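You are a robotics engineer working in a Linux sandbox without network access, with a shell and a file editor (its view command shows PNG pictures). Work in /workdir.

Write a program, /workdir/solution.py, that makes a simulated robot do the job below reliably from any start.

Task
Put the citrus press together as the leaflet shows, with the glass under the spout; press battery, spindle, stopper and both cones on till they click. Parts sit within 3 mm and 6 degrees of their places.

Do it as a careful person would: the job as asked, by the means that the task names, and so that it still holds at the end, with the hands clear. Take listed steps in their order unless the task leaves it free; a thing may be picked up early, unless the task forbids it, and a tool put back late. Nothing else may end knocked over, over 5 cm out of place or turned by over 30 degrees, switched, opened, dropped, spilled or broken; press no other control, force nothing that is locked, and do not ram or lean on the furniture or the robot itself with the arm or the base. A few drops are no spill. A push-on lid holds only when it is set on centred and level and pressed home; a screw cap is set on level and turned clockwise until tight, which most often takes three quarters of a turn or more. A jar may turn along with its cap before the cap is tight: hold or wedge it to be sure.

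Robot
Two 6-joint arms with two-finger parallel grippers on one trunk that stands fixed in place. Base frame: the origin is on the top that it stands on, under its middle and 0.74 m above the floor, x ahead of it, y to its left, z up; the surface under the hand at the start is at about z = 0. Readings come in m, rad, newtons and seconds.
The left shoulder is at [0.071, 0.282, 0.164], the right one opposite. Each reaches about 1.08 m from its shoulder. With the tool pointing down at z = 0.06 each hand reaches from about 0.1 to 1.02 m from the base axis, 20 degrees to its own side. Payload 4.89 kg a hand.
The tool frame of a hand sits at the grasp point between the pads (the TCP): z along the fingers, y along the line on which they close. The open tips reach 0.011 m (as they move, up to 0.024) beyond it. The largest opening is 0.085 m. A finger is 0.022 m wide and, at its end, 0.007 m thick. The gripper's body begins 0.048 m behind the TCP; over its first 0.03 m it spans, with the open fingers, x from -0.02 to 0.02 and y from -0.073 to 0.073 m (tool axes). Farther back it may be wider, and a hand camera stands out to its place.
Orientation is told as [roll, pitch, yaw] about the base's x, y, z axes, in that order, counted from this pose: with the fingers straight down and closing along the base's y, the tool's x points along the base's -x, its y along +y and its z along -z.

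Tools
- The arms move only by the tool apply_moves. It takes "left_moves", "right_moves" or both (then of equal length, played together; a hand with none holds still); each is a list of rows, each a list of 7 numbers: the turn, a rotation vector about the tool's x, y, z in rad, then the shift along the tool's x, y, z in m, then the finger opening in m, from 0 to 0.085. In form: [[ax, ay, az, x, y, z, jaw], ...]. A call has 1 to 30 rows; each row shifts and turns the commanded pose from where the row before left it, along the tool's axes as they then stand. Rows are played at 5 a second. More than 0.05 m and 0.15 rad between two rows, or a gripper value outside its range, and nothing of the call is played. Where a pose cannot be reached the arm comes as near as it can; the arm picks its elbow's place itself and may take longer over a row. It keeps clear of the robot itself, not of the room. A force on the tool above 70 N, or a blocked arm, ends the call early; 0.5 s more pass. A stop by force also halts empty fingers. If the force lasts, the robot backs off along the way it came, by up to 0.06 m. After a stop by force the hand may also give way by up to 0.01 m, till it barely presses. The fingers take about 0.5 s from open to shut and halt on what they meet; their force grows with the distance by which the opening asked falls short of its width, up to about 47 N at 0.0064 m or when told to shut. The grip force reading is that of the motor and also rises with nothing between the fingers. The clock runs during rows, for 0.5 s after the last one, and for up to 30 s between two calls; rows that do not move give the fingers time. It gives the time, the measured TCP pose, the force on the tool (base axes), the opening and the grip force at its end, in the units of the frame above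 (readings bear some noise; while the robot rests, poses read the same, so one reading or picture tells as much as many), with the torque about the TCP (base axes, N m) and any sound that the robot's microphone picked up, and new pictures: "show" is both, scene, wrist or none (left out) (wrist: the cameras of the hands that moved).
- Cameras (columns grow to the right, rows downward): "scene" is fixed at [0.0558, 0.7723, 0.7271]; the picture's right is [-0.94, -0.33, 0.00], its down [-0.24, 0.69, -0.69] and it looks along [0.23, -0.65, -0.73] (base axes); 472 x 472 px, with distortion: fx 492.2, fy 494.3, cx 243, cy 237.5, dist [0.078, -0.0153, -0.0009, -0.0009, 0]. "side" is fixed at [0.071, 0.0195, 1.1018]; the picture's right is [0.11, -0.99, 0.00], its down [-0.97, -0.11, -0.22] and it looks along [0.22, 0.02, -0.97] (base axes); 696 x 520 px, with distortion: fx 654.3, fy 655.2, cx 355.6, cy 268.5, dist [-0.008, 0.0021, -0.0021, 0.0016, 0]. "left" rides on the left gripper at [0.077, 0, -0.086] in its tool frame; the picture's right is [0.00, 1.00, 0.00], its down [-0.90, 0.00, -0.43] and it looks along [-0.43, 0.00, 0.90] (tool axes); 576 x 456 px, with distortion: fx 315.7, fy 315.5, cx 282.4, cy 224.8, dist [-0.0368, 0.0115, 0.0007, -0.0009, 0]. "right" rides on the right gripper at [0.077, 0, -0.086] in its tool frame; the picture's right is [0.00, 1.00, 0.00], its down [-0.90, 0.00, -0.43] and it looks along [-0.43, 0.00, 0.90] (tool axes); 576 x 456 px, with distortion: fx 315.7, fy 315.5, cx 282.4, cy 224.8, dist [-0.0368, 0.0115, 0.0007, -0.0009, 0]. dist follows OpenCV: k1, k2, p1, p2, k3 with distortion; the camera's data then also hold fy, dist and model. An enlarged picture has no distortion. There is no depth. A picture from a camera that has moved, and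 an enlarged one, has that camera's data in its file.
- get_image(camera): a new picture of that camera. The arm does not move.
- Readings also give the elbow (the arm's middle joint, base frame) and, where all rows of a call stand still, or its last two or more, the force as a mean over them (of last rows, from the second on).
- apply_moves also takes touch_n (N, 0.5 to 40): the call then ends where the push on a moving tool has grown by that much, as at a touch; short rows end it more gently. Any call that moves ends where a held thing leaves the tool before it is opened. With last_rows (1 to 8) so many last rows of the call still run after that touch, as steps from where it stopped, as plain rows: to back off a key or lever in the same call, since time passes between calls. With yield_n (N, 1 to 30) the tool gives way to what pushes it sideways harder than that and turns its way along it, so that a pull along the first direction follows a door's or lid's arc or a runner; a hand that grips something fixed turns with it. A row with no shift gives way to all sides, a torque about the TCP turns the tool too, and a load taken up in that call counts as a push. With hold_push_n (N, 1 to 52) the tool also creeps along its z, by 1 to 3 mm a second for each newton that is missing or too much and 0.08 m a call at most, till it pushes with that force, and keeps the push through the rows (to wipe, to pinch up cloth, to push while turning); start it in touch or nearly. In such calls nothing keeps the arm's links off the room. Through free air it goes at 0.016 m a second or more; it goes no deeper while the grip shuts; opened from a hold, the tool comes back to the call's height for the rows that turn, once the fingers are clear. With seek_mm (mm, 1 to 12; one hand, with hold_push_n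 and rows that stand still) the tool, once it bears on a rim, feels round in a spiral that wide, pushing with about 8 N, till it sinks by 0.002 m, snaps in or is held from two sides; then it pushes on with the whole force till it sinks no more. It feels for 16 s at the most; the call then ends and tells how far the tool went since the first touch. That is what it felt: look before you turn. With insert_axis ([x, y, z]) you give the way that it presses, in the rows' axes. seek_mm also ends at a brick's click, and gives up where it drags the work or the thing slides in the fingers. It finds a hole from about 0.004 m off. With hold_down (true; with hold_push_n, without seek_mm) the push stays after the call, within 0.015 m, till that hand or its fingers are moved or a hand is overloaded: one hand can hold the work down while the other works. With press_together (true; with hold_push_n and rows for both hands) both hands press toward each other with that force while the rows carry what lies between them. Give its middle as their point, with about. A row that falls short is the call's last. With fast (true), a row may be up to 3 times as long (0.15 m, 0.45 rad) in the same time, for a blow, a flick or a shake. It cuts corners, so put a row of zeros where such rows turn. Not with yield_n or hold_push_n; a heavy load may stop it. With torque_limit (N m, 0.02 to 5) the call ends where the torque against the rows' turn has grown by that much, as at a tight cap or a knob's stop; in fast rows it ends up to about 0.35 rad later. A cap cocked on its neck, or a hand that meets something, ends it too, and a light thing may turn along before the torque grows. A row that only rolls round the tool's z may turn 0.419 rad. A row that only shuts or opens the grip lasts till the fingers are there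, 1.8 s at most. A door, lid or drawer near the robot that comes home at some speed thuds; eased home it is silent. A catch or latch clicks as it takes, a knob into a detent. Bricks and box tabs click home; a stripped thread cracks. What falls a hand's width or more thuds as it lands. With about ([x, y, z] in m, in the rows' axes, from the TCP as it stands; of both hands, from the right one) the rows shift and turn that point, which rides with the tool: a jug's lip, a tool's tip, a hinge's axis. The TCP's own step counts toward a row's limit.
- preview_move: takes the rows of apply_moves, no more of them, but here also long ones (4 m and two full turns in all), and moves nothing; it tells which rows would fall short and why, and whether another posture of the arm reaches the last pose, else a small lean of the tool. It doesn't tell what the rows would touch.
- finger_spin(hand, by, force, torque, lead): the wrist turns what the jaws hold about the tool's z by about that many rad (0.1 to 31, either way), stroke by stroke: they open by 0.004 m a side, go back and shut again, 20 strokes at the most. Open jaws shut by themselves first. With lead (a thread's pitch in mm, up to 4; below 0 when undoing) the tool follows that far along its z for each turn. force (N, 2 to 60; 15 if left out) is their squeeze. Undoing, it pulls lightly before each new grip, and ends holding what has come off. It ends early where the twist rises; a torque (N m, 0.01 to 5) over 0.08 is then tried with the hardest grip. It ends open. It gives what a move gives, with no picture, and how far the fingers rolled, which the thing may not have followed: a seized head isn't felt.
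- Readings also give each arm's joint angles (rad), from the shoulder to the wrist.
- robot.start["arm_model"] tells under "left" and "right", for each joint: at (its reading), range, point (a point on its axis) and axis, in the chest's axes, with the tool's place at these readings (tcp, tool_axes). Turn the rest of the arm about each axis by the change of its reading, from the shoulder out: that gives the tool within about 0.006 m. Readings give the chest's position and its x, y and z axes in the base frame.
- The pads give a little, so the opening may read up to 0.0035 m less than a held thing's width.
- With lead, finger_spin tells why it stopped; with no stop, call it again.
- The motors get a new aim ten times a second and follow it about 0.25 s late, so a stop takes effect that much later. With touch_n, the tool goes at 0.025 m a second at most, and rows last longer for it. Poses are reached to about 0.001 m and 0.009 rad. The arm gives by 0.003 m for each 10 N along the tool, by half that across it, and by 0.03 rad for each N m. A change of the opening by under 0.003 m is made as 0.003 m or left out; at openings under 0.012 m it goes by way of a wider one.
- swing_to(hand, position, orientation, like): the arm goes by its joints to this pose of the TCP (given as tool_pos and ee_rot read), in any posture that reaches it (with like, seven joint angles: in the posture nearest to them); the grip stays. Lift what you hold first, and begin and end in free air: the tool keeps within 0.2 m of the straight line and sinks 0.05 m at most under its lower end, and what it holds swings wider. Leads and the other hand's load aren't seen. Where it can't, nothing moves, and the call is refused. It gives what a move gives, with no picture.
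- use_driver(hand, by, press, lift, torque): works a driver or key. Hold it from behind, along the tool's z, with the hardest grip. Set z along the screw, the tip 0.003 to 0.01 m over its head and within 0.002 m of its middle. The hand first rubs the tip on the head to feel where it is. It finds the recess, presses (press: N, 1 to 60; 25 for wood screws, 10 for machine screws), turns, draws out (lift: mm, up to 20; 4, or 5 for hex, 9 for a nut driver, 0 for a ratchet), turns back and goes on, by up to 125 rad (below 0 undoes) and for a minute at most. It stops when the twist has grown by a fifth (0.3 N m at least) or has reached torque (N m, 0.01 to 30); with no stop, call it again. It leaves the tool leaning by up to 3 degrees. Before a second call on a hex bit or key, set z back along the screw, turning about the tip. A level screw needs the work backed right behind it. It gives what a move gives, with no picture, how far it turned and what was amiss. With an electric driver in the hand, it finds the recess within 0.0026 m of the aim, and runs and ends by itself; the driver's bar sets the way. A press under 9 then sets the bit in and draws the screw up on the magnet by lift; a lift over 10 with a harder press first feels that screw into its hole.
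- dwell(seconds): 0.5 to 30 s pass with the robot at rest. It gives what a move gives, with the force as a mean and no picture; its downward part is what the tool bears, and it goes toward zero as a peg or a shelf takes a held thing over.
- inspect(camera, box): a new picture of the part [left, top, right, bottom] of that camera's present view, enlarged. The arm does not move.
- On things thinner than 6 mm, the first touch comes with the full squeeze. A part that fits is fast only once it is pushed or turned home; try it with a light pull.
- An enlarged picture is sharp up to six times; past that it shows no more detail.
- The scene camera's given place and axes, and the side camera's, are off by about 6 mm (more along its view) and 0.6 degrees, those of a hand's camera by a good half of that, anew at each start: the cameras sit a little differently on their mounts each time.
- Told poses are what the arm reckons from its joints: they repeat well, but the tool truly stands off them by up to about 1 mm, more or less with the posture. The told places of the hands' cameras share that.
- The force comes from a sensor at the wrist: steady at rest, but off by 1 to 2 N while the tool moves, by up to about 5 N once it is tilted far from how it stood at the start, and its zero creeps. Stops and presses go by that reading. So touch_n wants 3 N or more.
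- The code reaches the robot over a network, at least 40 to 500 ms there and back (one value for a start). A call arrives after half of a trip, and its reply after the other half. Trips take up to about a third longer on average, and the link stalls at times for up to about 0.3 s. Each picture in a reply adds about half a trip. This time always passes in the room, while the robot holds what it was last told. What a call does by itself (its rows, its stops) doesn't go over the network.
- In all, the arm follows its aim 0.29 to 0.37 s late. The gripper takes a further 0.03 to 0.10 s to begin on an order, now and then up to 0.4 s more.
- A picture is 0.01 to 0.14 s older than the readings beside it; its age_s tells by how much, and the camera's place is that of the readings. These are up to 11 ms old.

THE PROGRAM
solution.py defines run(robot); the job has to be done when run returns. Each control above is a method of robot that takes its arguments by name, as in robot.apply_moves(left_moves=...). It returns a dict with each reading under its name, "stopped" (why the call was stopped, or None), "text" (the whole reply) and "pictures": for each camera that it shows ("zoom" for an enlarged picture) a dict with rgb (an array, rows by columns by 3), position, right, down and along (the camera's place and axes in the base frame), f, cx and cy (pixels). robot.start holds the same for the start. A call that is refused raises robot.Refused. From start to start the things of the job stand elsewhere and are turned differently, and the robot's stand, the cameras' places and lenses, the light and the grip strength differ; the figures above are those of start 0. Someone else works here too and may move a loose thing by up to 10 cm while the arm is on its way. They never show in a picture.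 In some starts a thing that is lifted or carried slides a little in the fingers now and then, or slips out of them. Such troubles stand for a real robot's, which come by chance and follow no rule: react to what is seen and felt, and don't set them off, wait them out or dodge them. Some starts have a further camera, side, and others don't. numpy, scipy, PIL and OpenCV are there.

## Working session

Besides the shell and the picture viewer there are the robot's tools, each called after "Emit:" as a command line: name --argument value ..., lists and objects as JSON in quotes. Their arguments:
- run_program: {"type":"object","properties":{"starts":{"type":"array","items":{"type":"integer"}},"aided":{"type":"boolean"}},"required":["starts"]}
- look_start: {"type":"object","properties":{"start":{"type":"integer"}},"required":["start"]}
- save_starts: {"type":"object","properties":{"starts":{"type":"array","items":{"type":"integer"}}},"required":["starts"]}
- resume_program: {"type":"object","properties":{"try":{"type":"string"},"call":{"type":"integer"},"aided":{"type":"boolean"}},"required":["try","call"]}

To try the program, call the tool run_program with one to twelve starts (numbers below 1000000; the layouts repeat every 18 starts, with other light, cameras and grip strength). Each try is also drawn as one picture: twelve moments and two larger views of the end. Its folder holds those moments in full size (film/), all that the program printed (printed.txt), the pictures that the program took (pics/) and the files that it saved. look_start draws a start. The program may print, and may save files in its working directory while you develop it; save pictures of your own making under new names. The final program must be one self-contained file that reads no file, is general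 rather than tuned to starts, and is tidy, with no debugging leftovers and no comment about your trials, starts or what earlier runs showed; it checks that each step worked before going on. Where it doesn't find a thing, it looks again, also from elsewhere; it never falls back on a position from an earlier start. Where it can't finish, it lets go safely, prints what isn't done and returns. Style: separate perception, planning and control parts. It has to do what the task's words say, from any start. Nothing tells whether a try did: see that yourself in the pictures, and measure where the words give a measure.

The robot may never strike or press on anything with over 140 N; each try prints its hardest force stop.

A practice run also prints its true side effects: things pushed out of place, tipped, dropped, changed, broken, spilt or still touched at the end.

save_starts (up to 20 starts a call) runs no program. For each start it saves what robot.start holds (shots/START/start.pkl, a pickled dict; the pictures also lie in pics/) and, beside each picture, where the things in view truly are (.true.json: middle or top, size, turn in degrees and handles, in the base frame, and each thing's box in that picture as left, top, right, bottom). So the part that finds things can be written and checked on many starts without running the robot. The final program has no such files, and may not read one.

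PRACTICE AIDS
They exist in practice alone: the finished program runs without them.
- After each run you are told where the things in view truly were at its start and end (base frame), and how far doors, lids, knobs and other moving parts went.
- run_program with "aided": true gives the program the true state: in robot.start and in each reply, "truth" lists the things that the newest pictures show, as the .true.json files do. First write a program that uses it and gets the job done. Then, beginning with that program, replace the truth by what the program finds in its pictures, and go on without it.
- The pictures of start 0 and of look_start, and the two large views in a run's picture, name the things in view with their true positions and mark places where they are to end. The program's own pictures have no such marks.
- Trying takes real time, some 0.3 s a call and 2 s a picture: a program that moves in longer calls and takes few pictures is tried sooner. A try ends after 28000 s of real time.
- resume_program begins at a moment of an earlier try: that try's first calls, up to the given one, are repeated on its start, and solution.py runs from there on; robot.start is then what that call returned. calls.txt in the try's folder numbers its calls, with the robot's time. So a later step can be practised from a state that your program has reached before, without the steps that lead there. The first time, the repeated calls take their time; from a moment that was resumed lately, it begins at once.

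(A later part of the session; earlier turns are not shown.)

```bash
cd /workdir && cat dev/s3_perception.py | head -330
```

```text
# ======================================================================================
# Perception: pictures of the hand cameras, and shapes fitted to their edges
# ======================================================================================

def ramp(values, start, end):
    return np.clip((values - start) / (end - start), 0, 1)


# How much a pixel is of a colour, from its log brightness and its log red and log blue over green.
TINTS = {
    "red": lambda light, r, b: ramp(r + b, 0.15, 0.55),
    "yellow": lambda light, r, b: ramp(b, -0.5, -0.75) * ramp(r + 0.31 * b, 0.06, -0.06),
    "orange": lambda light, r, b: ramp(b, -0.5, -0.7) * ramp(r + 0.31 * b, -0.06, 0.06),
    "blue": lambda light, r, b: ramp(b - r, 0.36, 0.56),
    "dark": lambda light, r, b: ramp(light - np.median(light), 0.3, -0.3) * ramp(b - r, 0.56, 0.36),
    "plain": lambda light, r, b: ramp(b - r, -0.34, -0.16),
}
VIVID = ("red", "yellow", "orange", "blue")


def sample(image, pixels):
    """The image's values at an array of pixel places."""
    flat = np.float32(pixels).reshape(-1, pixels.shape[-2], 2)
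    values = cv2.remap(image, flat, None, cv2.INTER_LINEAR, borderMode=cv2.BORDER_REPLICATE)
    return values.reshape(*pixels.shape[:-1], *image.shape[2:])


def edge_energy(tensor, normals):
    """From a structure tensor: the squared contrast across an edge with this normal, and along it."""
    nx, ny = normals[..., 0], normals[..., 1]
    across = tensor[..., 0] * nx * nx + 2 * tensor[..., 1] * nx * ny + tensor[..., 2] * ny * ny
    return across, tensor[..., 0] + tensor[..., 2] - across


class Mount:
    """How a hand's camera truly sits on the tool."""

    def __init__(self):
        self.pose = CAMERA_MOUNT
        self.anchored = False

    def anchor(self, view):
        """Shift the camera so that it sees the open fingers' pads where they are."""
        axes = view.pose[:3, :3]
        starts = [Fit(shifted(view.tool, along * MM * axes[:, 2]), 0) for along in (0, -7, 7)]
        found = best_fit(PAD_EDGES, starts, [view], freedom((3, 3, 4), (0.3, 0.3, 0.3), axes))
        log("pads", found.score, change(frame(), inv(view.tool) @ found.pose))  # DEV
        if found.score > 0.65:
            self.pose, self.anchored = inv(found.pose) @ view.pose, True

    def align(self, views):
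        """Turn the camera about the pads so that the rays to matching features meet."""
        finder, matcher = cv2.SIFT_create(2500, contrastThreshold=0.012), cv2.BFMatcher()
        features = []
        for view in views:
            points, codes = finder.detectAndCompute(cv2.cvtColor(view.rgb, cv2.COLOR_RGB2GRAY), view.open_area)
            if len(points) > 10:
                pixels = np.array([point.pt for point in points]) - 0.25
                features.append((view, np.c_[(pixels - view.centre) / view.focal, np.ones(len(pixels))], codes))

        def meet(mount, a, b, rays_a, rays_b):
            a, b = a.tool @ mount, b.tool @ mount
            rays_a, rays_b = rays_a @ a[:3, :3].T, rays_b @ b[:3, :3].T
            sides = np.stack([rays_a, -rays_b, unit(np.cross(rays_a, rays_b))], 2)
            lengths = np.linalg.inv(sides) @ (b[:3, 3] - a[:3, 3])
            return lengths[:, 2] / MM, a[:3, 3] + rays_a * lengths[:, :1]

        pairs = []
        for k, (a, rays_a, codes_a) in enumerate(features):
            for b, rays_b, codes_b in features[:k]:
                found = [m for m, n in matcher.knnMatch(codes_a, codes_b, 2) if m.distance < 0.75 * n.distance]
                if len(found) >= 6 and gap(a.tool, b.tool)[0] > 0.03:
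                    first, second = rays_a[[m.queryIdx for m in found]], rays_b[[m.trainIdx for m in found]]
                    misses, places = meet(self.pose, a, b, first, second)
                    keep = np.flatnonzero((np.abs(misses) < 12) & (np.abs(places[:, 2] - 0.05) < 0.08))[:80]
                    pairs.append((a, b, first[keep], second[keep]))
        if sum(len(pair[2]) for pair in pairs) < 30:
            return

        def mount(v):
            return shifted(turned(self.pose, v[3:] * 0.006, PAD_EDGES.middle), v[:3] * 3 * MM * (not self.anchored))

        def misfit(v, scale):
            misses = np.concatenate([meet(mount(v), *pair)[0] for pair in pairs])
            return np.r_[np.sign(misses) * np.sqrt(np.log1p((misses / scale) ** 2)), 2 * v]

        state = np.zeros(6)
        for scale in (3.0, 1.0):
            state = least_squares(misfit, state, args=(scale,)).x
        log("align", np.median(np.abs(misfit(state, 1.0))), change(CAMERA_MOUNT, mount(state)))  # DEV
        self.pose = mount(state)


@dataclass
class Outline:
    """Where a shape's edges should lie in a picture."""
    places: np.ndarray
    pixels: np.ndarray
    normals: np.ndarray         # outward, in the picture
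    outward: np.ndarray         # the same directions in space
    grain: np.ndarray           # the size of a pixel there
    owners: np.ndarray


class View:
    """An undistorted picture of a hand's camera. masked: what rides with the tool and hides the view."""

    BINS = 8

    def __init__(self, picture, mount, tool, masked):
        self.rgb, self.mount = np.ascontiguousarray(picture["rgb"]), mount
        self.focal, self.centre = picture["f"], np.array([picture["cx"], picture["cy"]])
        self.size = np.array(self.rgb.shape[1::-1])
        self.tool, self.masked = tool, masked
        self.tint_maps, self.widened = {}, {}

    @property
    def pose(self):
        return self.tool @ self.mount.pose

    def project(self, points):
        local = apply(inv(self.pose), points)
        depth = np.maximum(local[..., 2:], 0.01)
        return local[..., :2] / depth * self.focal + self.centre, depth[..., 0]

    def index(self, pixels):
        """Where pixels lie in a flattened picture; those outside go to its border."""
        columns, rows = (np.clip(pixels[..., k] + 0.5, 0, self.size[k] - 1).astype(np.int32) for k in (0, 1))
        return rows * int(self.size[0]) + columns

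    def shows(self, pixels):
        """Which pixels are in the picture and not on the fingers."""
        return self.open_area.ravel()[self.index(pixels)] > 0

    def covered_by(self, things):
        """The pixels that these shapes, taken solid by solid as convex, may cover."""
        mask = np.zeros(self.rgb.shape[:2], np.uint8)
        for shape, pose in things:
            for solid in shape.solids:
                pixels = np.clip(self.project(apply(pose, solid.corners()))[0], -1e4, 1e4)
                cv2.fillConvexPoly(mask, cv2.convexHull(pixels.astype(np.int32)), 255)
        return mask

    @cached_property
    def open_area(self):
        return np.pad(255 - self.covered_by(self.masked)[4:-4, 4:-4], 4)

    def unexplained(self, known):
        """The open part of the picture that none of the known things covers."""
        return (self.open_area > 0) & (cv2.dilate(self.covered_by(known), None, iterations=2) == 0)

    def unlined(self, known):
        """The open part of the picture, but for the edges of the known things."""
        lines = np.zeros(self.rgb.shape[:2], np.uint8)
        for shape, pose in known:
            others = [thing for thing in known if thing[0] is not shape]
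            lines.flat[self.index(self.outline(shape, pose, MM, others).pixels)] = 1
        return (self.open_area > 0) & (cv2.dilate(lines, None, iterations=3) == 0)

    @cached_property
    def tensor(self):
        tone = cv2.GaussianBlur(np.log(np.float32(self.rgb) + 25), (0, 0), 0.7)
        light = tone.mean(2, keepdims=True)
        tone = np.concatenate([light, 1.2 * (tone - light)], 2)
        dx, dy = (cv2.Scharr(tone, -1, *order, scale=1 / 32) for order in ((1, 0), (0, 1)))
        tensor = np.stack([(dx * dx).sum(2), (dx * dy).sum(2), (dy * dy).sum(2)], 2)
        return tensor / (4 * np.median(tensor[..., 0] + tensor[..., 2]) + 2e-5)

    @cached_property
    def responses(self):
        """For each direction of the normal, how plainly an edge runs within a few pixels."""
        tensor, layers = cv2.GaussianBlur(self.tensor, (0, 0), 1.0), []
        for angle in np.arange(self.BINS) * np.pi / self.BINS:
            across, along = edge_energy(tensor, np.float32([math.cos(angle), math.sin(angle)]))
            layer = np.maximum(across - 2 * along, 0) / (across + along + 1)
            layers.append(cv2.GaussianBlur(cv2.dilate(layer, np.ones((3, 3))), (0, 0), 1.0))
        return np.uint8(255 * np.array(layers))

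    def responses_within(self, radius):
        """The responses, with edges counting that many pixels farther off."""
        if radius not in self.widened:
            disc = cv2.getStructuringElement(cv2.MORPH_ELLIPSE, (2 * radius + 1,) * 2)
            self.widened[radius] = np.array([cv2.blur(cv2.dilate(layer, disc), disc.shape) for layer in self.responses])
        return self.widened[radius]

    @cached_property
    def colours(self):
        tone = np.log(cv2.GaussianBlur(np.float32(self.rgb), (0, 0), 1.0) + 6)
        return tone.mean(2), tone[..., 0] - tone[..., 1], tone[..., 2] - tone[..., 1]

    @cached_property
    def gleam(self):
        """How much each pixel lies on a narrow streak that is whiter than what lies beside it."""
        size = int(np.clip(0.016 * self.focal * -self.pose[2, 2] / self.pose[2, 3], 7, 61))
        blue = np.log(cv2.GaussianBlur(np.float32(self.rgb[..., 2]), (0, 0), size / 16) + 6)
        disc = cv2.getStructuringElement(cv2.MORPH_ELLIPSE, (size, size))
        return cv2.dilate(ramp(cv2.morphologyEx(blue, cv2.MORPH_TOPHAT, disc), 0.1, 0.35), np.ones((size // 4,) * 2))

    def tint(self, name):
        if name not in self.tint_maps:
            self.tint_maps[name] = np.float32(TINTS[name](*self.colours))
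        return self.tint_maps[name]

    def outline(self, shape, pose, spacing, hiders=()):
        eye = self.pose[:3, 3]
        places, tangents, normals, owners = shape.outline(apply(inv(pose), eye), spacing)
        places, tangents, normals = apply(pose, places), tangents @ pose[:3, :3].T, normals @ pose[:3, :3].T
        pixels, depth = self.project(places)
        keep = self.shows(pixels)
        for other, at in hiders:
            rays, centre = unit(eye - places), apply(at, other.middle) - places
            near = np.flatnonzero(keep & (np.linalg.norm(np.cross(rays, centre), axis=1) < other.radius))
            if len(near):
                lifted = places[near] + 1.0 * MM * rays[near] + 0.3 * MM * normals[near]
                keep[near] = ~other.hides(apply(inv(at), lifted), apply(inv(at), eye))
        outward = unit(np.cross(tangents, places - eye))
        outward *= np.where((outward * normals).sum(1) < 0, -1, 1)[:, None]
        across = unit(self.project(places + 0.1 * MM * outward)[0] - pixels)
        return Outline(*(a[keep] for a in (places, pixels, across, outward, depth / self.focal, owners)))

    def colour_match(self, shape, outline, pixels, offset):
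        """How well the colours on both sides of edges at pixels (..., outline points, 2) suit the shape."""
        match = np.ones(pixels.shape[:-1], np.float32)
        steps = outline.normals * np.maximum(offset / outline.grain, 2.5)[:, None]
        for owner, name in enumerate(shape.tints):
            own = outline.owners == owner
            if own.any():
                inner, outer = (sample(self.tint(name), pixels[..., own, :] + s * steps[own]) for s in (-1, 1))
                match[..., own] = 0.1 + 0.9 * np.maximum(inner - 0.6 * outer, 0)
        return match

    def support(self, shape, outline, pixels, slack=0.0):
        """How well the edges of a shape show at pixels (..., outline points, 2), or within slack of them."""
        responses = self.responses_within(min(2 * round(slack / outline.grain.mean() / 2), 12))
        bins = np.round(np.arctan2(*outline.normals.T[::-1]) / np.pi * self.BINS).astype(int) % self.BINS
        values = responses.ravel()[self.index(pixels) + bins * responses[0].size] / np.float32(255)
        return values * self.colour_match(shape, outline, pixels, 2.5 * MM + slack) if shape.tints else values

    def edges_near(self, shape, outline, reach, most=6):
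        """The strongest edges across each outline point: their offsets outward, and their strengths."""
        steps = np.arange(-1 - math.ceil(reach / outline.grain.min() / 0.7), 0)
        steps = 0.7 * np.r_[steps, 0, -steps[::-1]]
        pixels = outline.pixels + steps[:, None, None] * outline.normals
        sideways = 1.5 * outline.normals[:, ::-1] * [1, -1]
        tensor = sum(sample(self.tensor, pixels + s * sideways) for s in (-1, 0, 1)) / 3
        across, along = edge_energy(tensor, outline.normals)
        before, here, after = np.sqrt(np.maximum([across[:-2], across[1:-1], across[2:]], 0))
        strength = (np.maximum(across - 2 * along, 0) / (across + along + 1))[1:-1]
        strength *= (here >= before) & (here > after) & self.shows(pixels[1:-1])
        if not shape.flutes:            # fluted flanks take on the colour of what is round them
            strength *= self.colour_match(shape, outline, pixels[1:-1], MM)
        offsets = steps[1:-1, None] + 0.35 * (before - after) / np.minimum(before - 2 * here + after, -1e-6)
        best = np.argsort(-strength, axis=0)[:most]
        return (np.take_along_axis(offsets, best, 0) * outline.grain).T, np.take_along_axis(strength, best, 0).T


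@dataclass
class Fit:
    pose: np.ndarray
    score: float                # the share of the outline that lies on edges
    count: int = 0              # how many outline points were in view


def freedom(shift, turn, axes=np.eye(3)):
    """How far a pose may be off (one sigma) along and about these axes, as columns of twists."""
    twists = np.zeros((6, 6))
    twists[:3, :3], twists[3:, 3:] = axes * np.array(shift) * MM, axes * np.radians(turn)
    return twists[:, np.abs(twists).sum(0) > 0]


def fit(shape, start, views, twists, hiders=()):
    """The pose near start at which the shape's outline lies best on the edges of the views."""
    middle = apply(start, shape.middle)
    spacing = np.clip(shape.radius / 14, 1 * MM, 8 * MM)
    sway = (np.linalg.norm(twists[:3], axis=0) + shape.radius * np.linalg.norm(twists[3:], axis=0)).max()
    free = twists.shape[1]
    state = np.zeros(free + 2 * len(views))     # the pose, then a slight shift of each picture
    random = np.random.default_rng(0)
    score, count = 0.0, 0

    def posed():
        twist = twists @ state[:free]
        return shifted(turned(start, twist[3:], middle), twist[:3])

    for reach, scatter in ((min(2 * sway, 16 * MM), 0.9), (min(sway, 5 * MM), 0.25), (1.5 * MM, 0)):
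        pose, reach, blocks = posed(), max(reach, 1.5 * MM), []
        for k, view in enumerate(views):
            outline = view.outline(shape, pose, spacing, hiders)
            if len(outline.places) > 5:
                slopes = np.zeros((len(outline.places), len(state)))
                levers = np.cross(outline.places - apply(pose, shape.middle), outline.outward)
                slopes[:, :free] = np.c_[outline.outward, levers] @ twists
                here = slopes @ state
                slopes[:, free + 2 * k:free + 2 * k + 2] = outline.normals * 0.2 * MM * (len(views) > 1)
                offsets, strengths = view.edges_near(shape, outline, reach + 2 * outline.grain.max())
                blocks.append((slopes, offsets + here[:, None], strengths, outline.grain))
        if not blocks:
            return Fit(start, 0.0)
        slopes, offsets, strengths, grain = (np.float32(np.concatenate(a)) for a in zip(*blocks))
        states = np.tile(state, (24 if scatter else 1, 1))
        states[1:, :free] += scatter * random.normal(size=(len(states) - 1, free))
        for tolerance in np.geomspace(max(reach / 6, 0.5 * MM), 0.3 * MM, 8):
            sigma = np.hypot(math.hypot(tolerance, shape.flutes), 0.7 * grain)
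            misses = offsets - np.float32(states @ slopes.T)[..., None]
            votes = strengths * np.exp(-0.5 * (misses / sigma[:, None]) ** 2)
            total = votes.sum(2)
            weights = 0.3 * total / (total + 0.15) / sigma ** 2
            pull = weights * (votes * misses).sum(2) / (total + 1e-9)
            normal = (slopes.T * weights[:, None]) @ slopes + np.eye(len(state))
            states += np.linalg.solve(normal, (pull @ slopes - states)[..., None])[..., 0]
        support = votes.max(2).sum(1)
        best = np.argmax(support - 0.5 * (states ** 2).sum(1))
        state, score, count = states[best], support[best] / len(slopes), len(slopes)
    return Fit(posed(), float(score), count)


def refit(shape, start, views, tight, loose, hiders=()):
    """Fit a shape that has most likely stayed near start, but may have moved."""
    near, far = (fit(shape, start, views, twists, hiders) for twists in (tight, loose))
    return fit(shape, far.pose, views, tight, hiders) if far.score > 1.2 * near.score + 0.02 else near


def sweep(shape, poses, views, reach, step=3 * MM, masks=None, slack=0.0):
    """Slide each pose over the table by up to reach. Returns the best of each, the best first.

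    masks: for each view, the pixels that count. slack: how far off an edge may lie.
    """
    ticks = np.arange(-reach, reach + step / 2, step)
```

```bash
cd /workdir && cat dev/s3_perception.py | tail -n +331
```

```text
    shifts = np.stack([*np.meshgrid(ticks, ticks), np.zeros((len(ticks),) * 2)], 2).reshape(-1, 3)
    spacing, found = np.clip(shape.radius / 7, 2 * MM, 20 * MM), []
    for pose in poses:
        total, count, most = np.zeros(len(shifts)), np.zeros(len(shifts)), 1
        for view, mask in zip(views, masks or [view.open_area > 0 for view in views]):
            pixel, depth = view.project(apply(pose, shape.middle))
            if (np.abs(pixel - view.size / 2) > view.size / 2 + 0.5 * shape.radius / depth * view.focal).any():
                continue
            outline = view.outline(shape, pose, spacing)
            if len(outline.places) < 6:
                continue
            local = (np.float32(apply(inv(view.pose), outline.places)).T[:, None]
                     + np.float32(shifts @ view.pose[:3, :3]).T[..., None])
            pixels = np.moveaxis(local[:2] * (view.focal / local[2]) + np.float32(view.centre)[:, None, None], 0, 2)
            counts = mask.ravel()[view.index(pixels)]
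            total += (view.support(shape, outline, pixels, slack) * counts).sum(1)
            count, most = count + counts.sum(1), max(most, len(outline.places))
        scores = total / (count + most + 10)
        found.append(Fit(shifted(pose, shifts[scores.argmax()]), scores.max()))
    return sorted(found, key=lambda f: -f.score)


def distinct(fits, shape, apart, most):
    """The best fits that lie apart from each other."""
    kept = []
    for one in sorted(fits, key=lambda f: -f.score):
        middle = apply(one.pose, shape.middle)
        if len(kept) < most and all(np.linalg.norm(middle - apply(k.pose, shape.middle)) > apart for k in kept):
            kept.append(one)
    return kept


def grid(area, step):
    """Places on the table that cover area = (x from, x to, y from, y to)."""
    xs, ys = (np.arange(a + step / 2, b + step / 2, step) for a, b in (area[:2], area[2:]))
    return np.stack([*np.meshgrid(xs, ys, indexing="ij"), np.zeros((len(xs), len(ys)))], 2)


def peaks(views, layers, area, height, size, most):
    """The places at a height where the views agree that their layers are high over a patch of this size."""
    step = 3 * MM
    places = grid(area, step) + height * Z
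    total, count = np.zeros(places.shape[:2]), np.zeros(places.shape[:2])
    for view, layer in zip(views, layers):
        pixels = view.project(places)[0]
        shown = view.shows(pixels)
        total += np.sqrt(cv2.GaussianBlur(sample(layer, pixels) * shown, (0, 0), size / 3 / step)) * shown
        count += shown
    level = cv2.GaussianBlur(total / (count + 0.7), (0, 0), 1.5)
    tops = (level == cv2.dilate(level, np.ones((11, 11)))) & (level > max(0.4 * level.max(), 0.03))
    return list(places[tops][np.argsort(-level[tops])][:most])


def resting(shape, axes, place, floor):
    """The pose with these axes that is centred over place and has its lowest point on the floor."""
    origin = place - axes[:, 2] * shape.middle[2]
    return frame([*origin[:2], floor - (shape.points @ axes[2]).min()], axes)


def rest_axes(part, tilts, step):
    """The ways a part can lie on a level top with its axis at these tilts, every step degrees round."""
    angles = []
    for tilt in tilts:
        upright = tilt in (0, 180)
        span = 360 if not upright else 360 // part.symmetry if part.symmetry else 1
        rolls = (0, 90) if part.symmetry == 2 and not upright else (0,)
        angles += product(rolls, [tilt], range(0, span, step))
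    return list(Rotation.from_euler("zyz", angles, degrees=True).as_matrix()) if angles else []


TABLE = (0.07, 0.58, -0.66, 0.62)       # where things may stand: x from, x to, y from, y to
GROUND = 6 * MM                         # near enough the height of the table, the boards and the base's foot
LEVEL = freedom((3, 3, 2), (0, 0, 5))
ASKEW = freedom((3, 3, 3), (9, 9, 7))
SURE = 0.27                             # the least score at which a fit is believed
CERTAIN = 0.6                           # a score that no other way of lying is likely to beat


def around(place, reach):
    return (max(place[0] - reach, TABLE[0]), min(place[0] + reach, TABLE[1]), place[1] - reach, place[1] + reach)


def scan(shape, views, area, floor, yaws=(0,), most=4, tile=0.088, masks=None):
    """The likeliest poses of an upright shape anywhere in the area."""
    poses = [resting(shape, rot(math.radians(yaw) * Z), place, floor)
             for place in grid(area, tile).reshape(-1, 3) for yaw in yaws]
    return distinct(sweep(shape, poses, views, tile / 2, 4 * MM, masks), shape, shape.radius / 2, most)


def best_fit(shape, starts, views, twists, hiders=()):
    fits = [fit(shape, start.pose, views, twists, hiders) for start in starts]
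    return max(fits, key=lambda f: f.score, default=Fit(frame(), 0.0))


def find_base(views, area=TABLE):
    body = Shape(*BASE.solids[1:4])
    poses = [rough.pose @ frame(axes=rot(yaw * Z))
             for rough in scan(body, views, area, body.low[2], most=2) for yaw in np.radians(range(0, 360, 10))]
    return best_fit(BASE, sweep(BASE, poses, views, 3 * MM)[:3], views, LEVEL)


def find_boards(views, known):
    starts = scan(BOARD, views, (0.22, 0.44, -0.52, 0.5), 0, yaws=(-9, -3, 3, 9), tile=0.11)
    fits = distinct([fit(BOARD, s.pose, views, LEVEL, known) for s in starts], BOARD, 0.25, 2)
    return [f.pose for f in fits if f.score > SURE]


def in_the_open(shape, pose, views, masks):
    """The share of a shape that lies in the masks of the views, in the view where that is greatest."""
    points = apply(pose, shape.points)
    return max(mask.flat[view.index(view.project(points)[0])].mean() for view, mask in zip(views, masks))


def find_sockets(views, known, boards):
    masks = [view.unexplained(known) for view in views]
    starts = [start for board in boards
              for start in scan(SOCKET, views, around(board[:3, 3], 0.13), BOARD_TOP, most=6, masks=masks)]
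    fits = [fit(SOCKET, start.pose, views, LEVEL) for start in starts]
    fits = [f for f in fits if f.score > SURE and in_the_open(SOCKET, f.pose, views, masks) > 0.8]
    return [f.pose for f in distinct(fits, SOCKET, 0.03, 2)]


def find_leaflet(views, known):
    poses = [frame(place, rot(math.radians(yaw) * Z)) @ LEAFLET_UPRIGHT
             for place in grid((0.41, 0.62, -0.3, 0.3), 0.1).reshape(-1, 3) for yaw in (-8, -4, 0, 4, 8)]
    found = best_fit(LEAFLET, sweep(LEAFLET, poses, views, 0.05, 4 * MM)[:4], views, LEVEL, known)
    return found.pose if found.score > SURE else None


def find_right_end(views):
    """How far to the right the table's wood is seen to go."""
    places = grid((0.2, 0.56, -0.9, -0.5), 0.01)
    wood, seen = np.zeros((2, places.shape[1]))
    for view in views:
        pixels = view.project(places)[0]
        seen += view.shows(pixels).sum(0)
        wood += (view.shows(pixels) & (sample(view.tint("plain"), pixels) < 0.5)).sum(0)
    return places[0, (seen >= 8) & (wood > 0.85 * seen), 1].min(initial=-0.5)


def settle(part, start, views, hiders=()):
    """Fit a loose part closely; it is taken to lie level unless a tilt fits clearly better."""
    askew = fit(part.shape, start, views, ASKEW, hiders)
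    up = askew.pose[2, :3]
    options = [axes[2] for axes in rest_axes(part, part.rests + part.stopovers + (180,), 360)]
    if part.symmetry == 2:
        options += [option * [-1, -1, 1] for option in options]
    elif not part.symmetry:
        options = [[*(unit(up[:2]) * math.hypot(*option[:2])), option[2]] for option in options]
    nearest = max(options, key=lambda option: up @ option)
    levelled = turned(askew.pose, turn_between(askew.pose[:3, :3] @ nearest, Z), apply(askew.pose, part.shape.middle))
    level = fit(part.shape, levelled, views, LEVEL, hiders)
    return askew if askew.score > 1.08 * level.score else level


def turned_to_spout(part, found, views, hiders):
    """The fit of a round part with a spout, turned about its axis to where the views show that."""
    bowl, spout = Shape(part.shape.solids[0]), Shape(*part.shape.solids[1:])
    starts = [found.pose @ frame(axes=rot(angle * Z)) for angle in np.radians(range(0, 360, 8))]
    fits = [fit(spout, start, views, freedom((0.7, 4, 0.7), (0, 0, 2), start[:3, :3]), [*hiders, (bowl, found.pose)])
            for start in starts]
    merits = [f.score * f.count / (f.count + 60) for f in fits]
    log("spout", merits[0], max(merits), 8 * np.argmax(merits), max(merits[4:-3]))  # DEV
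    if max(merits) < 1.2 * merits[0]:
        return found
    angle = heading(apply(inv(found.pose) @ fits[np.argmax(merits)].pose, spout.middle))
    return fit(part.shape, found.pose @ frame(axes=rot(angle * Z)), views, freedom((1, 1, 1), (1, 1, 1)), hiders)


def gleams(points, views, masks):
    """Whether most of these points gleam, as far as they lie in the masks of the views."""
    indices = [view.index(view.project(points)[0]) for view in views]
    values = np.concatenate([view.gleam.flat[k][mask.flat[k]] for view, mask, k in zip(views, masks, indices)])
    return values.sum() > 0.6 * len(values)


def likely_places(part, views, known, masks, area, floor, size):
    """Where in the area the views show a part's colour, its gleam or else many edges."""
    shape = part.shape
    if shape.tints:
        alike = [k for k in known if k[0] is LEAFLET or k[0].tints[:1] == shape.tints[:1]]
        layers = [view.tint(shape.tints[0]) * (view.covered_by(alike) == 0) for view in views]
    else:
        layers = [np.float32(view.gleam if part.shiny else (view.responses.max(0) / 255) ** 3) * mask
                  for view, mask in zip(views, masks)]
    return peaks(views, layers, area, floor + min(part.height, size) / 2, size, 3 if shape.tints else 8)


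def find_part(part, views, known):
    """The best guess at a part that lies on the table as it is usually laid out."""
    shape = part.shape
    masks = None if shape.tints else [view.unexplained(known) for view in views]
    places = likely_places(part, views, known, masks, TABLE, GROUND, 0.022)
    if part.rests[0] == 0:
        places = ([f.pose[:3, 3] for f in scan(shape, views, TABLE, GROUND, masks=masks)] if masks else []) + places
        places = places[:4]

    def plausible(pose):
        return (abs(apply(pose, shape.points)[:, 2].min() - GROUND) < 11 * MM
                and (masks is None or in_the_open(shape, pose, views, masks) > 0.6)
                and (not part.shiny or gleams(apply(pose, along_line(0 * Z, part.height * Z, 3 * MM)), views, masks)))

    starts, best = [], Fit(frame(), 0.0)
    for place, tilt in product(places, part.rests):
        poses = [resting(shape, axes, place, GROUND) for axes in rest_axes(part, [tilt], 15)]
        starts += sweep(shape, poses, views, 15 * MM, masks=masks)[:2]
    starts = sorted((f for f in starts if plausible(f.pose)), key=lambda f: -f.score)
    for start in starts[:5]:
        if start.score > 0.6 * starts[0].score:
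            found = settle(part, start.pose, views, known)
            found.score += 0.1 * part.shiny
            if found.score > best.score and plausible(found.pose):
                best = found
    return best


def is_steady(shape, pose, things):
    """Whether a shape could lie so: borne by the table or by these things, and not inside them."""
    points = apply(pose, shape.points)
    room = clearances(points, np.zeros(len(points)), things)
    if not -6 * MM < room.min() < 6 * MM:
        return False
    return polygon_distance(apply(pose, shape.middle)[None, :2], hull(points[room < 6 * MM]))[0] < 5 * MM


class Search:
    """A search for a part that may lie any way up. Its fits are scored by the edges that nothing known accounts for.

    known: the things that may hide it. boards: their poses.
    """

    def __init__(self, part, views, known, boards):
        self.part, self.views, self.known = part, views, known
        self.body = replace(part, shape=Shape(part.shape.solids[0]), symmetry=0) if part.symmetry == 1 else part
        self.things = known + [(BOARD, pose) for pose in boards]
        self.unlined = [view.unlined(self.things) for view in views]
        self.best = Fit(frame(), 0.0)

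    @cached_property
    def ways(self):
        """Axes that cover all the ways in which the part may lie or lean."""
        part, found = self.body, []
        steady = {*part.rests, *part.upsets}
        for tilt in [*steady, *(t for t in range(0, 181, 20) if all(abs(t - other) > 9 for other in steady))]:
            if tilt <= 90 or not part.turns_over:
                count = 18 if part.symmetry else max(round(18 * math.sin(math.radians(tilt))), 1)
                found += rest_axes(part, [tilt], 360 // count)
        return found

    def evidence(self, pose):
        shape, total, count = self.body.shape, 0.0, 120
        for view, mask in zip(self.views, self.unlined):
            outline = view.outline(shape, pose, max(shape.radius / 14, MM), self.known)
            counts = mask.ravel()[view.index(outline.pixels)]
            if counts.any():
                total += view.support(shape, outline, outline.pixels, shape.flutes)[counts].sum()
                count += counts.sum()
        return total / count * (1.2 if is_steady(shape, pose, self.things) else 0.9)

    def consider(self, pose, bias=1.0):
        self.best = max(self.best, Fit(pose, bias * self.evidence(pose)), key=lambda f: f.score)

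    def refine(self, start):
        rough = fit(self.body.shape, start, self.views, freedom((4, 4, 5), (11, 11, 11)), self.known)
        self.consider(settle(self.body, rough.pose, self.views, self.known).pose)

    def try_places(self, places, masks):
        """Try every way of lying near each of these places, which are at the heights of their floors."""
        shape, starts = self.body.shape, []
        for place in places:
            poses = [resting(shape, axes, place, place[2]) for axes in self.ways]
            starts += sweep(shape, poses, self.views, 0.02 if shape.tints else 0.04, 4 * MM, masks, shape.radius / 14)[:4]
        for start in sorted(starts, key=lambda f: -f.score)[:10]:
            self.refine(start.pose)

    def on_table(self, area):
        shape = self.body.shape
        masks = self.unlined if shape.tints else [mask & view.unexplained(self.known)
                                                  for view, mask in zip(self.views, self.unlined)]
        size = 0.022 if shape.tints or self.part.shiny else shape.radius
        places = likely_places(self.body, self.views, self.known, masks, area, GROUND, size)
        self.try_places([np.array([*place[:2], GROUND]) for place in places], masks)

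    def on_top(self, middles):
        """Look round the middles of raised floors."""
        places = middles
        if self.body.shape.tints:
            places = [np.array([*place[:2], middle[2]]) for middle in middles for place in
                      likely_places(self.body, self.views, self.known, None, around(middle, 0.05), middle[2], 0.022)]
        self.try_places(places, self.unlined)


def misplacement(part, pose):
    """How far a part at a pose in the base's frame is off its seat: sideways, upward, and by what angle."""
    if part.turns_over and pose[2, 2] < 0:
        pose = pose @ frame(part.height * Z, DOWN)
    offset = apply(pose, part.height / 2 * Z) - part.height / 2 * Z - np.array(part.seat) * MM
    span = 2 * np.pi / max(part.symmetry, 1)
    twist = abs((heading(pose[:3, 0]) + span / 2) % span - span / 2) if part.symmetry else 0.0
    return math.hypot(*offset[:2]), offset[2], math.degrees(math.hypot(angle_between(pose[:3, 2], Z), twist))
```

```bash
cd /workdir && cat dev/s5_control.py dev/s6_scout.py
```

```text
# ======================================================================================
# Control: the arms with their grippers and cameras
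# ======================================================================================

class Setback(Exception):
    """A step didn't go as planned; it may be tried again."""


class Arm:
    ROW_SHIFT, ROW_TURN = 0.048, 0.145

    def __init__(self, robot, hand, chain):
        self.robot, self.hand, self.chain = robot, hand, chain
        self.mount, self.lens = Mount(), robot.start["pictures"][hand]
        self.picture_size = np.array(self.lens["rgb"].shape[1::-1], float)
        self.jaw, self.load = JAW_MAX, None
        self.heard_click = False
        self.note(robot.start)
        self.aim = self.pose

    def note(self, reply):
        turn = Rotation.from_euler("xyz", reply[f"{self.hand}_ee_rot"]).as_matrix()
        self.pose = frame(reply[f"{self.hand}_tool_pos"], turn @ DOWN)
        self.joints = np.delete(np.array(reply[f"{self.hand}_joint angles"], float), 2)
        self.force = np.array(reply[f"{self.hand}_force"], float)
        self.opening, self.squeeze = reply[f"{self.hand}_opening"], reply[f"{self.hand}_grip_force"]
        self.heard_click |= any(word in str(reply.get("heard")) for word in ("snap", "click"))
        return reply

    def play(self, poses, **options):
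        """Command a run of tool poses, one a row. Returns why it was stopped, or None."""
        for first in range(0, len(poses), 30):
            rows = []
            for pose in poses[first:first + 30]:
                step = inv(self.aim) @ pose
                rows.append([*rotvec(step[:3, :3]).tolist(), *step[:3, 3].tolist(), float(self.jaw)])
                self.aim = pose
            reply = self.note(self.robot.apply_moves(**{f"{self.hand}_moves": rows}, **options))
            trace(self, rows, options, reply)  # DEV
            if "left the tool" in str(reply["stopped"]):
                self.load = None
            distance, angle = gap(self.aim, self.pose)
            if reply["stopped"] or distance > 0.02 or angle > 0.1:
                self.aim = self.pose
                return reply["stopped"] or "the arm fell short"
        return None

    def line(self, goal, step=ROW_SHIFT, **options):
        distance, angle = gap(self.aim, goal)
        count = max(1, math.ceil(distance / step), math.ceil(angle / self.ROW_TURN))
        return self.play([between(self.aim, goal, (k + 1) / count) for k in range(count)], **options)

    def feel(self, goal, force=6.0, step=5 * MM):
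        """Go straight to goal, slowly, and stop at a touch."""
        return self.line(goal, step, touch_n=force)

    def push_down(self, force, **options):
        """Bear straight down with a force, from a touch."""
        return self.play([self.aim] * 4, hold_push_n=force, insert_axis=(-self.aim[2, :3]).tolist(), **options)

    def follow(self, postures, goal):
        """Go through postures by the joints and end at the tool pose goal."""
        corners = [self.joints, *postures]
        fine = self.chain.forward(np.concatenate([np.linspace(a, b, 2 + int(np.abs(b - a).max() / 0.008))
                                                  for a, b in zip(corners, corners[1:])]))
        poses = [self.aim]
        for last, pose in zip(fine, [*fine[1:], goal]):
            distance, angle = gap(poses[-1], pose)
            if distance > self.ROW_SHIFT or angle > self.ROW_TURN:
                poses.append(last)
        return self.play(poses[1:] + [goal])

    def set_jaw(self, opening):
        self.jaw = min(max(opening, 0.0), JAW_MAX)
        return self.play([self.aim] * 2)

    def rest(self):
        """Stand still until the readings are steady."""
        self.play([self.aim] * 2)
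        self.aim = self.pose

    def above(self, pose):
        return self.pose[2, 3] - pose[2, 3]

    def grips(self, grip):
        """Whether the fingers bear on something as wide as this grip."""
        return self.squeeze > 6 and self.opening > 1.5 * MM and abs(self.opening - grip.width * MM) < 4.5 * MM

    def picture(self, low, high, masked):
        """An enlarged picture that holds the pixels from low to high."""
        span = self.picture_size * max(((high - low) / self.picture_size).max(), 0.25)
        corner = np.clip((low + high - span) / 2, 0, self.picture_size - span)
        reply = self.robot.inspect(camera=self.hand, box=[int(v) for v in (*corner, *(corner + span))])
        return View(reply["pictures"]["zoom"], self.mount, self.pose, masked)

    def look_wide(self):
        """A picture of all that the fingers leave open."""
        self.rest()
        masked = [(finger_shape(self.opening), self.pose)]
        if self.load:
            masked.append((self.load.part.shape, self.pose @ self.load.in_tool))
        return self.picture(self.picture_size * [0.16, 0], self.picture_size * [0.83, 0.667], masked)

    def look(self, points, fingers_masked=True):
        """A picture that just holds these points."""
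        self.rest()
        local = apply(inv(self.pose @ self.mount.pose), points)
        pixels = local[:, :2] / np.maximum(local[:, 2:], 0.02) * self.lens["f"] + [self.lens["cx"], self.lens["cy"]]
        low, high = np.clip([pixels.min(0) - 22, pixels.max(0) + 22], 0, self.picture_size)
        return self.picture(low, high, [(finger_shape(self.opening), self.pose)] * fingers_masked)


class Rig:
    """Both arms, and their moves through free air. One works while the other is parked."""

    def __init__(self, robot, world):
        self.planner = Planner(world, robot.start)
        self.arms = {hand: Arm(robot, hand, self.planner.chains[hand]) for hand in HANDS}

    @property
    def loaded(self):
        """The arm that holds a part, or None."""
        return next((arm for arm in self.arms.values() if arm.load), None)

    def go(self, arm, goal):
        other = self.arms[other_hand(arm.hand)]
        posture = arm.chain.inverse(goal)[0]
        route = None if np.isnan(posture[0]) else self.planner.route(
            arm.hand, arm.joints, posture, arm.opening, arm.load, other.joints)
        if route is None:
            raise Setback("there is no free way for the arm")
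        stop = arm.follow(route, goal)
        if stop:
            self.planner.world.caution = min(self.planner.world.caution + 0.01, 0.03)
            raise Setback(stop)

    def unfold(self):
        """Take both arms from where they start, high over the table, to their parking places."""
        for arm in self.arms.values():
            arm.line(shifted(arm.pose, 0.1 * Z))
        for arm in self.arms.values():
            arm.follow([PARKED], arm.chain.forward(PARKED)[0])

    def park(self, arm):
        if effort(arm.joints, PARKED) > 0.1:
            self.go(arm, arm.chain.forward(PARKED)[0])

    def take_turn(self, hand):
        self.park(self.arms[other_hand(hand)])
        return self.arms[hand]


# ======================================================================================
# Looking round: where to take pictures, and what they tell of the table
# ======================================================================================

# Where the left camera looks for an overview: y of the target, azimuth, elevation, distance.
STATIONS = ((0.26, 180, 85, 0.48), (0.26, 105, 73, 0.47), (0.26, 265, 62, 0.47), (0.26, 180, 106, 0.48),
            (0.0, 180, 80, 0.48), (0.0, 92, 60, 0.47))
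SEARCH_ORDER = ("small cone", "large cone", "battery", "seal ring", "stopper", "collector", "sieve", "drip dish",
                "dust cover", "spindle", "glass")


class Scout:
    def __init__(self, rig, world):
        self.rig, self.world = rig, world
        self.surveys = 0

    def overview(self, hand):
        """Wide pictures of one half of the table and its middle, from other places each time."""
        arm, side, views = self.rig.take_turn(hand), 1 if hand == "left" else -1, []
        if not arm.load:
            arm.jaw = JAW_MAX
        veer, nearer = ((0, 0), (25, 0.05), (-25, 0.08))[self.surveys % 3]
        for y, azimuth, elevation, distance in STATIONS:
            target = np.array([0.32, y if side > 0 or not y else -y - 0.07, 0])
            tool = looking_at(target, side * math.radians(azimuth + veer), math.radians(elevation), distance - nearer)
            if self.rig.planner.posture_slack(hand, tool, self.world.obstacles())[1][0] > 0:
                self.rig.go(arm, tool)
                views.append(arm.look_wide())
                if not arm.mount.anchored and not arm.load:
                    arm.mount.anchor(arm.look(apply(arm.pose, PAD_EDGES.points), fingers_masked=False))
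        if not self.surveys:
            arm.mount.align(views)
        return views

    def survey(self):
        """Look over the whole table and bring all that is known of it up to date."""
        world = self.world
        views = [view for hand in HANDS for view in self.overview(hand)]
        keep(views, "survey")  # DEV
        self.surveys += 1
        base = Fit(frame(), 0.0) if world.base is None else fit(BASE, world.base, views, LEVEL, world.hiders(BASE))
        if base.score < 1.5 * SURE:
            base = max(base, find_base(views), key=lambda f: f.score)
        log("base", base.score, where(base.pose))  # DEV
        if base.score < SURE:
            raise Setback("the base isn't to be seen")
        world.base = base.pose
        world.boards = find_boards(views, world.press())
        world.leaflet = find_leaflet(views, world.press())
        world.right_end = min([world.right_end, find_right_end(views) + 0.012]
                              + [board[1, 3] - 0.36 for board in world.boards])
        earlier, world.loose = world.loose, {}
        for name, pose in earlier.items():
            found = settle(PART[name], pose, views, world.hiders())
            if found.score > 1.25 * SURE:
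                world.loose[name] = found.pose
        held = self.rig.loaded.load.part.name if self.rig.loaded else None
        for name in SEARCH_ORDER:
            if name == "spindle":
                world.sockets = []
                world.sockets = find_sockets(views, world.hiders(), world.boards)
            if name != held and name not in world.loose and name not in world.fitted:
                found = find_part(PART[name], views, world.hiders())
                if self.surveys > 1 or found.score < 1.25 * SURE:
                    found = self.find_fallen(PART[name], views, TABLE, found.pose)
                log(name, found.score, where(found.pose))  # DEV
                if found.score > 0.7 * SURE:
                    world.note(PART[name], found.pose)
        world.current = True

    def new_search(self, part, views, guess=None):
        search = Search(part, views, [*self.world.hiders(part.shape), (PEDESTALS, frame())], self.world.boards)
        if guess is not None:
            search.consider(guess, 1.1)
        return search

    def find_fallen(self, part, views, area, guess=None):
        """The best guess at a part that may lie any way up in an area: on the table, in its seat or on things."""
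        search = self.new_search(part, views, guess)
        search.on_table(area)
        if search.best.score < CERTAIN:
            if part is self.world.next_part:
                for share in (0, 0.5, 1):
                    search.refine(shifted(seat_pose(part, self.world.base), share * part.entry * MM * Z))
            search.on_top([place for place in self.world.floors(part) if area[2] < place[1] < area[3]])
        return search.best

    def examine(self, arm, shape, pose, count=2, distance=0.19):
        """Close pictures of a shape from different sides, which hold it however it is turned about its axis."""
        views, points = [], np.concatenate([shape.points @ rot(k * np.pi / 2 * Z) for k in range(4)])
        for tool in self.rig.planner.viewpoints(arm.hand, arm.joints, shape, pose, count, distance + shape.radius / 2,
                                                arm.opening, self.world.hiders(shape)):
            self.rig.go(arm, tool)
            views.append(arm.look(apply(pose, points)))
        return views

    def measure(self, arm, part, pose):
        """Look closely at a loose part. Unless it plainly lies as thought, other ways of lying are tried."""
        usual = min(abs(math.degrees(angle_between(pose[:3, 2], Z)) - tilt) for tilt in part.rests) < 4
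        views, hiders = self.examine(arm, part.shape, pose, 2 if usual else 3), self.world.hiders(part.shape)
        found = settle(part, pose, views, hiders)
        if views and (found.score < CERTAIN or not usual):
            search = self.new_search(part, views, found.pose)
            search.on_top([np.array([*apply(pose, part.shape.middle)[:2], apply(pose, part.shape.points)[:, 2].min()])])
            log("settled", found.score, where(found.pose))  # DEV
            found = search.best
        if part.symmetry == 1:
            found = turned_to_spout(part, found, views, hiders)
        log("close look", found.score, where(found.pose), change(pose, found.pose))  # DEV
        snap(views, [(part.shape, found.pose)], part.name + " look")  # DEV
        return found

    def search(self, arm, part, place):
        """Look for a part round the place where it last was. Tells whether it was found."""
        views = self.examine(arm, Shape(cylinder(140, 0, 40)), frame([*place[:2], 0]), 3, 0.26)
        found = self.find_fallen(part, views, around(place, 0.2))
        log("search", found.score, where(found.pose))  # DEV
        snap(views, [(part.shape, found.pose)], part.name + " search")  # DEV
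        if found.score > 1.2 * SURE:
            self.world.note(part, found.pose)
        return found.score > 1.2 * SURE

    def follow_base(self, views, hiders=()):
        """Measure the base anew in pictures that show some of it."""
        world = self.world
        found = refit(BASE, shifted(world.base, -world.base[2, 3] * Z), views, freedom((1.5, 1.5, 0.4), (0, 0, 0.7)),
                      freedom((6, 6, 0), (0, 0, 4)), [*world.hiders(BASE), *hiders])
        log("base", found.score, found.count, change(world.base, found.pose))  # DEV
        if found.count > 20 and found.score < 0.7 * SURE:
            world.current = False
            raise Setback("the base isn't where it was")
        world.base = found.pose

    def follow_load(self, arm, view):
        """Measure anew how the part lies in the fingers."""
        load, axes = arm.load, view.tool[:3, :3]
        found = refit(load.part.shape, view.tool @ load.in_tool, [view], freedom((1, 0.6, 0.7), (1, 2, 1), axes),
                      freedom((5, 1, 5), (3, 10, 4), axes))
        log("in hand", found.score, found.count, change(load.in_tool, inv(view.tool) @ found.pose))  # DEV
        seen = found.score > 0.7 * SURE
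        if not arm.grips(load.transfer.grip) and (arm.squeeze < 3 or not seen):
            snap([view], [(load.part.shape, found.pose)], "lost")  # DEV
            arm.load = None
            raise Setback("it is no longer in the hand")
        if seen:
            load.in_tool = inv(view.tool) @ found.pose

    def seat(self, part, views, hiders):
        """The part's seat, centred on the part that takes it as the views show that."""
        world = self.world
        self.follow_base(views, hiders)
        seat = seat_pose(part, world.base)
        if part.onto == "base":
            return seat
        taker = PART[part.onto]
        found = fit(taker.shape, world.base @ world.fitted[taker.name], views, freedom((1, 1, 0.5), (0, 0, 1)),
                    [*world.hiders(taker.shape), *hiders])
        log(taker.name, found.score, found.count, change(world.base @ world.fitted[taker.name], found.pose))  # DEV
        if found.score > SURE:
            seat[:2, 3] = apply(found.pose, (np.array(part.seat) - taker.seat) * MM)[:2]
        return seat

    def check_fitted(self, arm, part):
        """Measure how a part sits on the press. Tells whether it is there at all."""
        world = self.world
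        seat = frame(np.array(part.seat) * MM)
        shown = Shape(cylinder(max(part.shape.radius / MM, 45), 0, part.height / MM), clear=(0,))
        views = self.examine(arm, shown, world.base @ seat)
        self.follow_base(views)
        hiders = world.hiders(part.shape)
        found = refit(part.shape, world.base @ world.fitted[part.name], views, freedom((1, 1, 2), (1, 1, 2)),
                      freedom((4, 4, 6), (7, 7, 5)), hiders)
        if part.symmetry == 1:
            found = turned_to_spout(part, found, views, hiders)
        world.fitted[part.name] = inv(world.base) @ found.pose
        log("seated", found.score, where(world.fitted[part.name]))  # DEV
        snap(views, [(part.shape, found.pose), (BASE, world.base)], part.name + " seated")  # DEV
        return found.score > 1.15 * SURE
```

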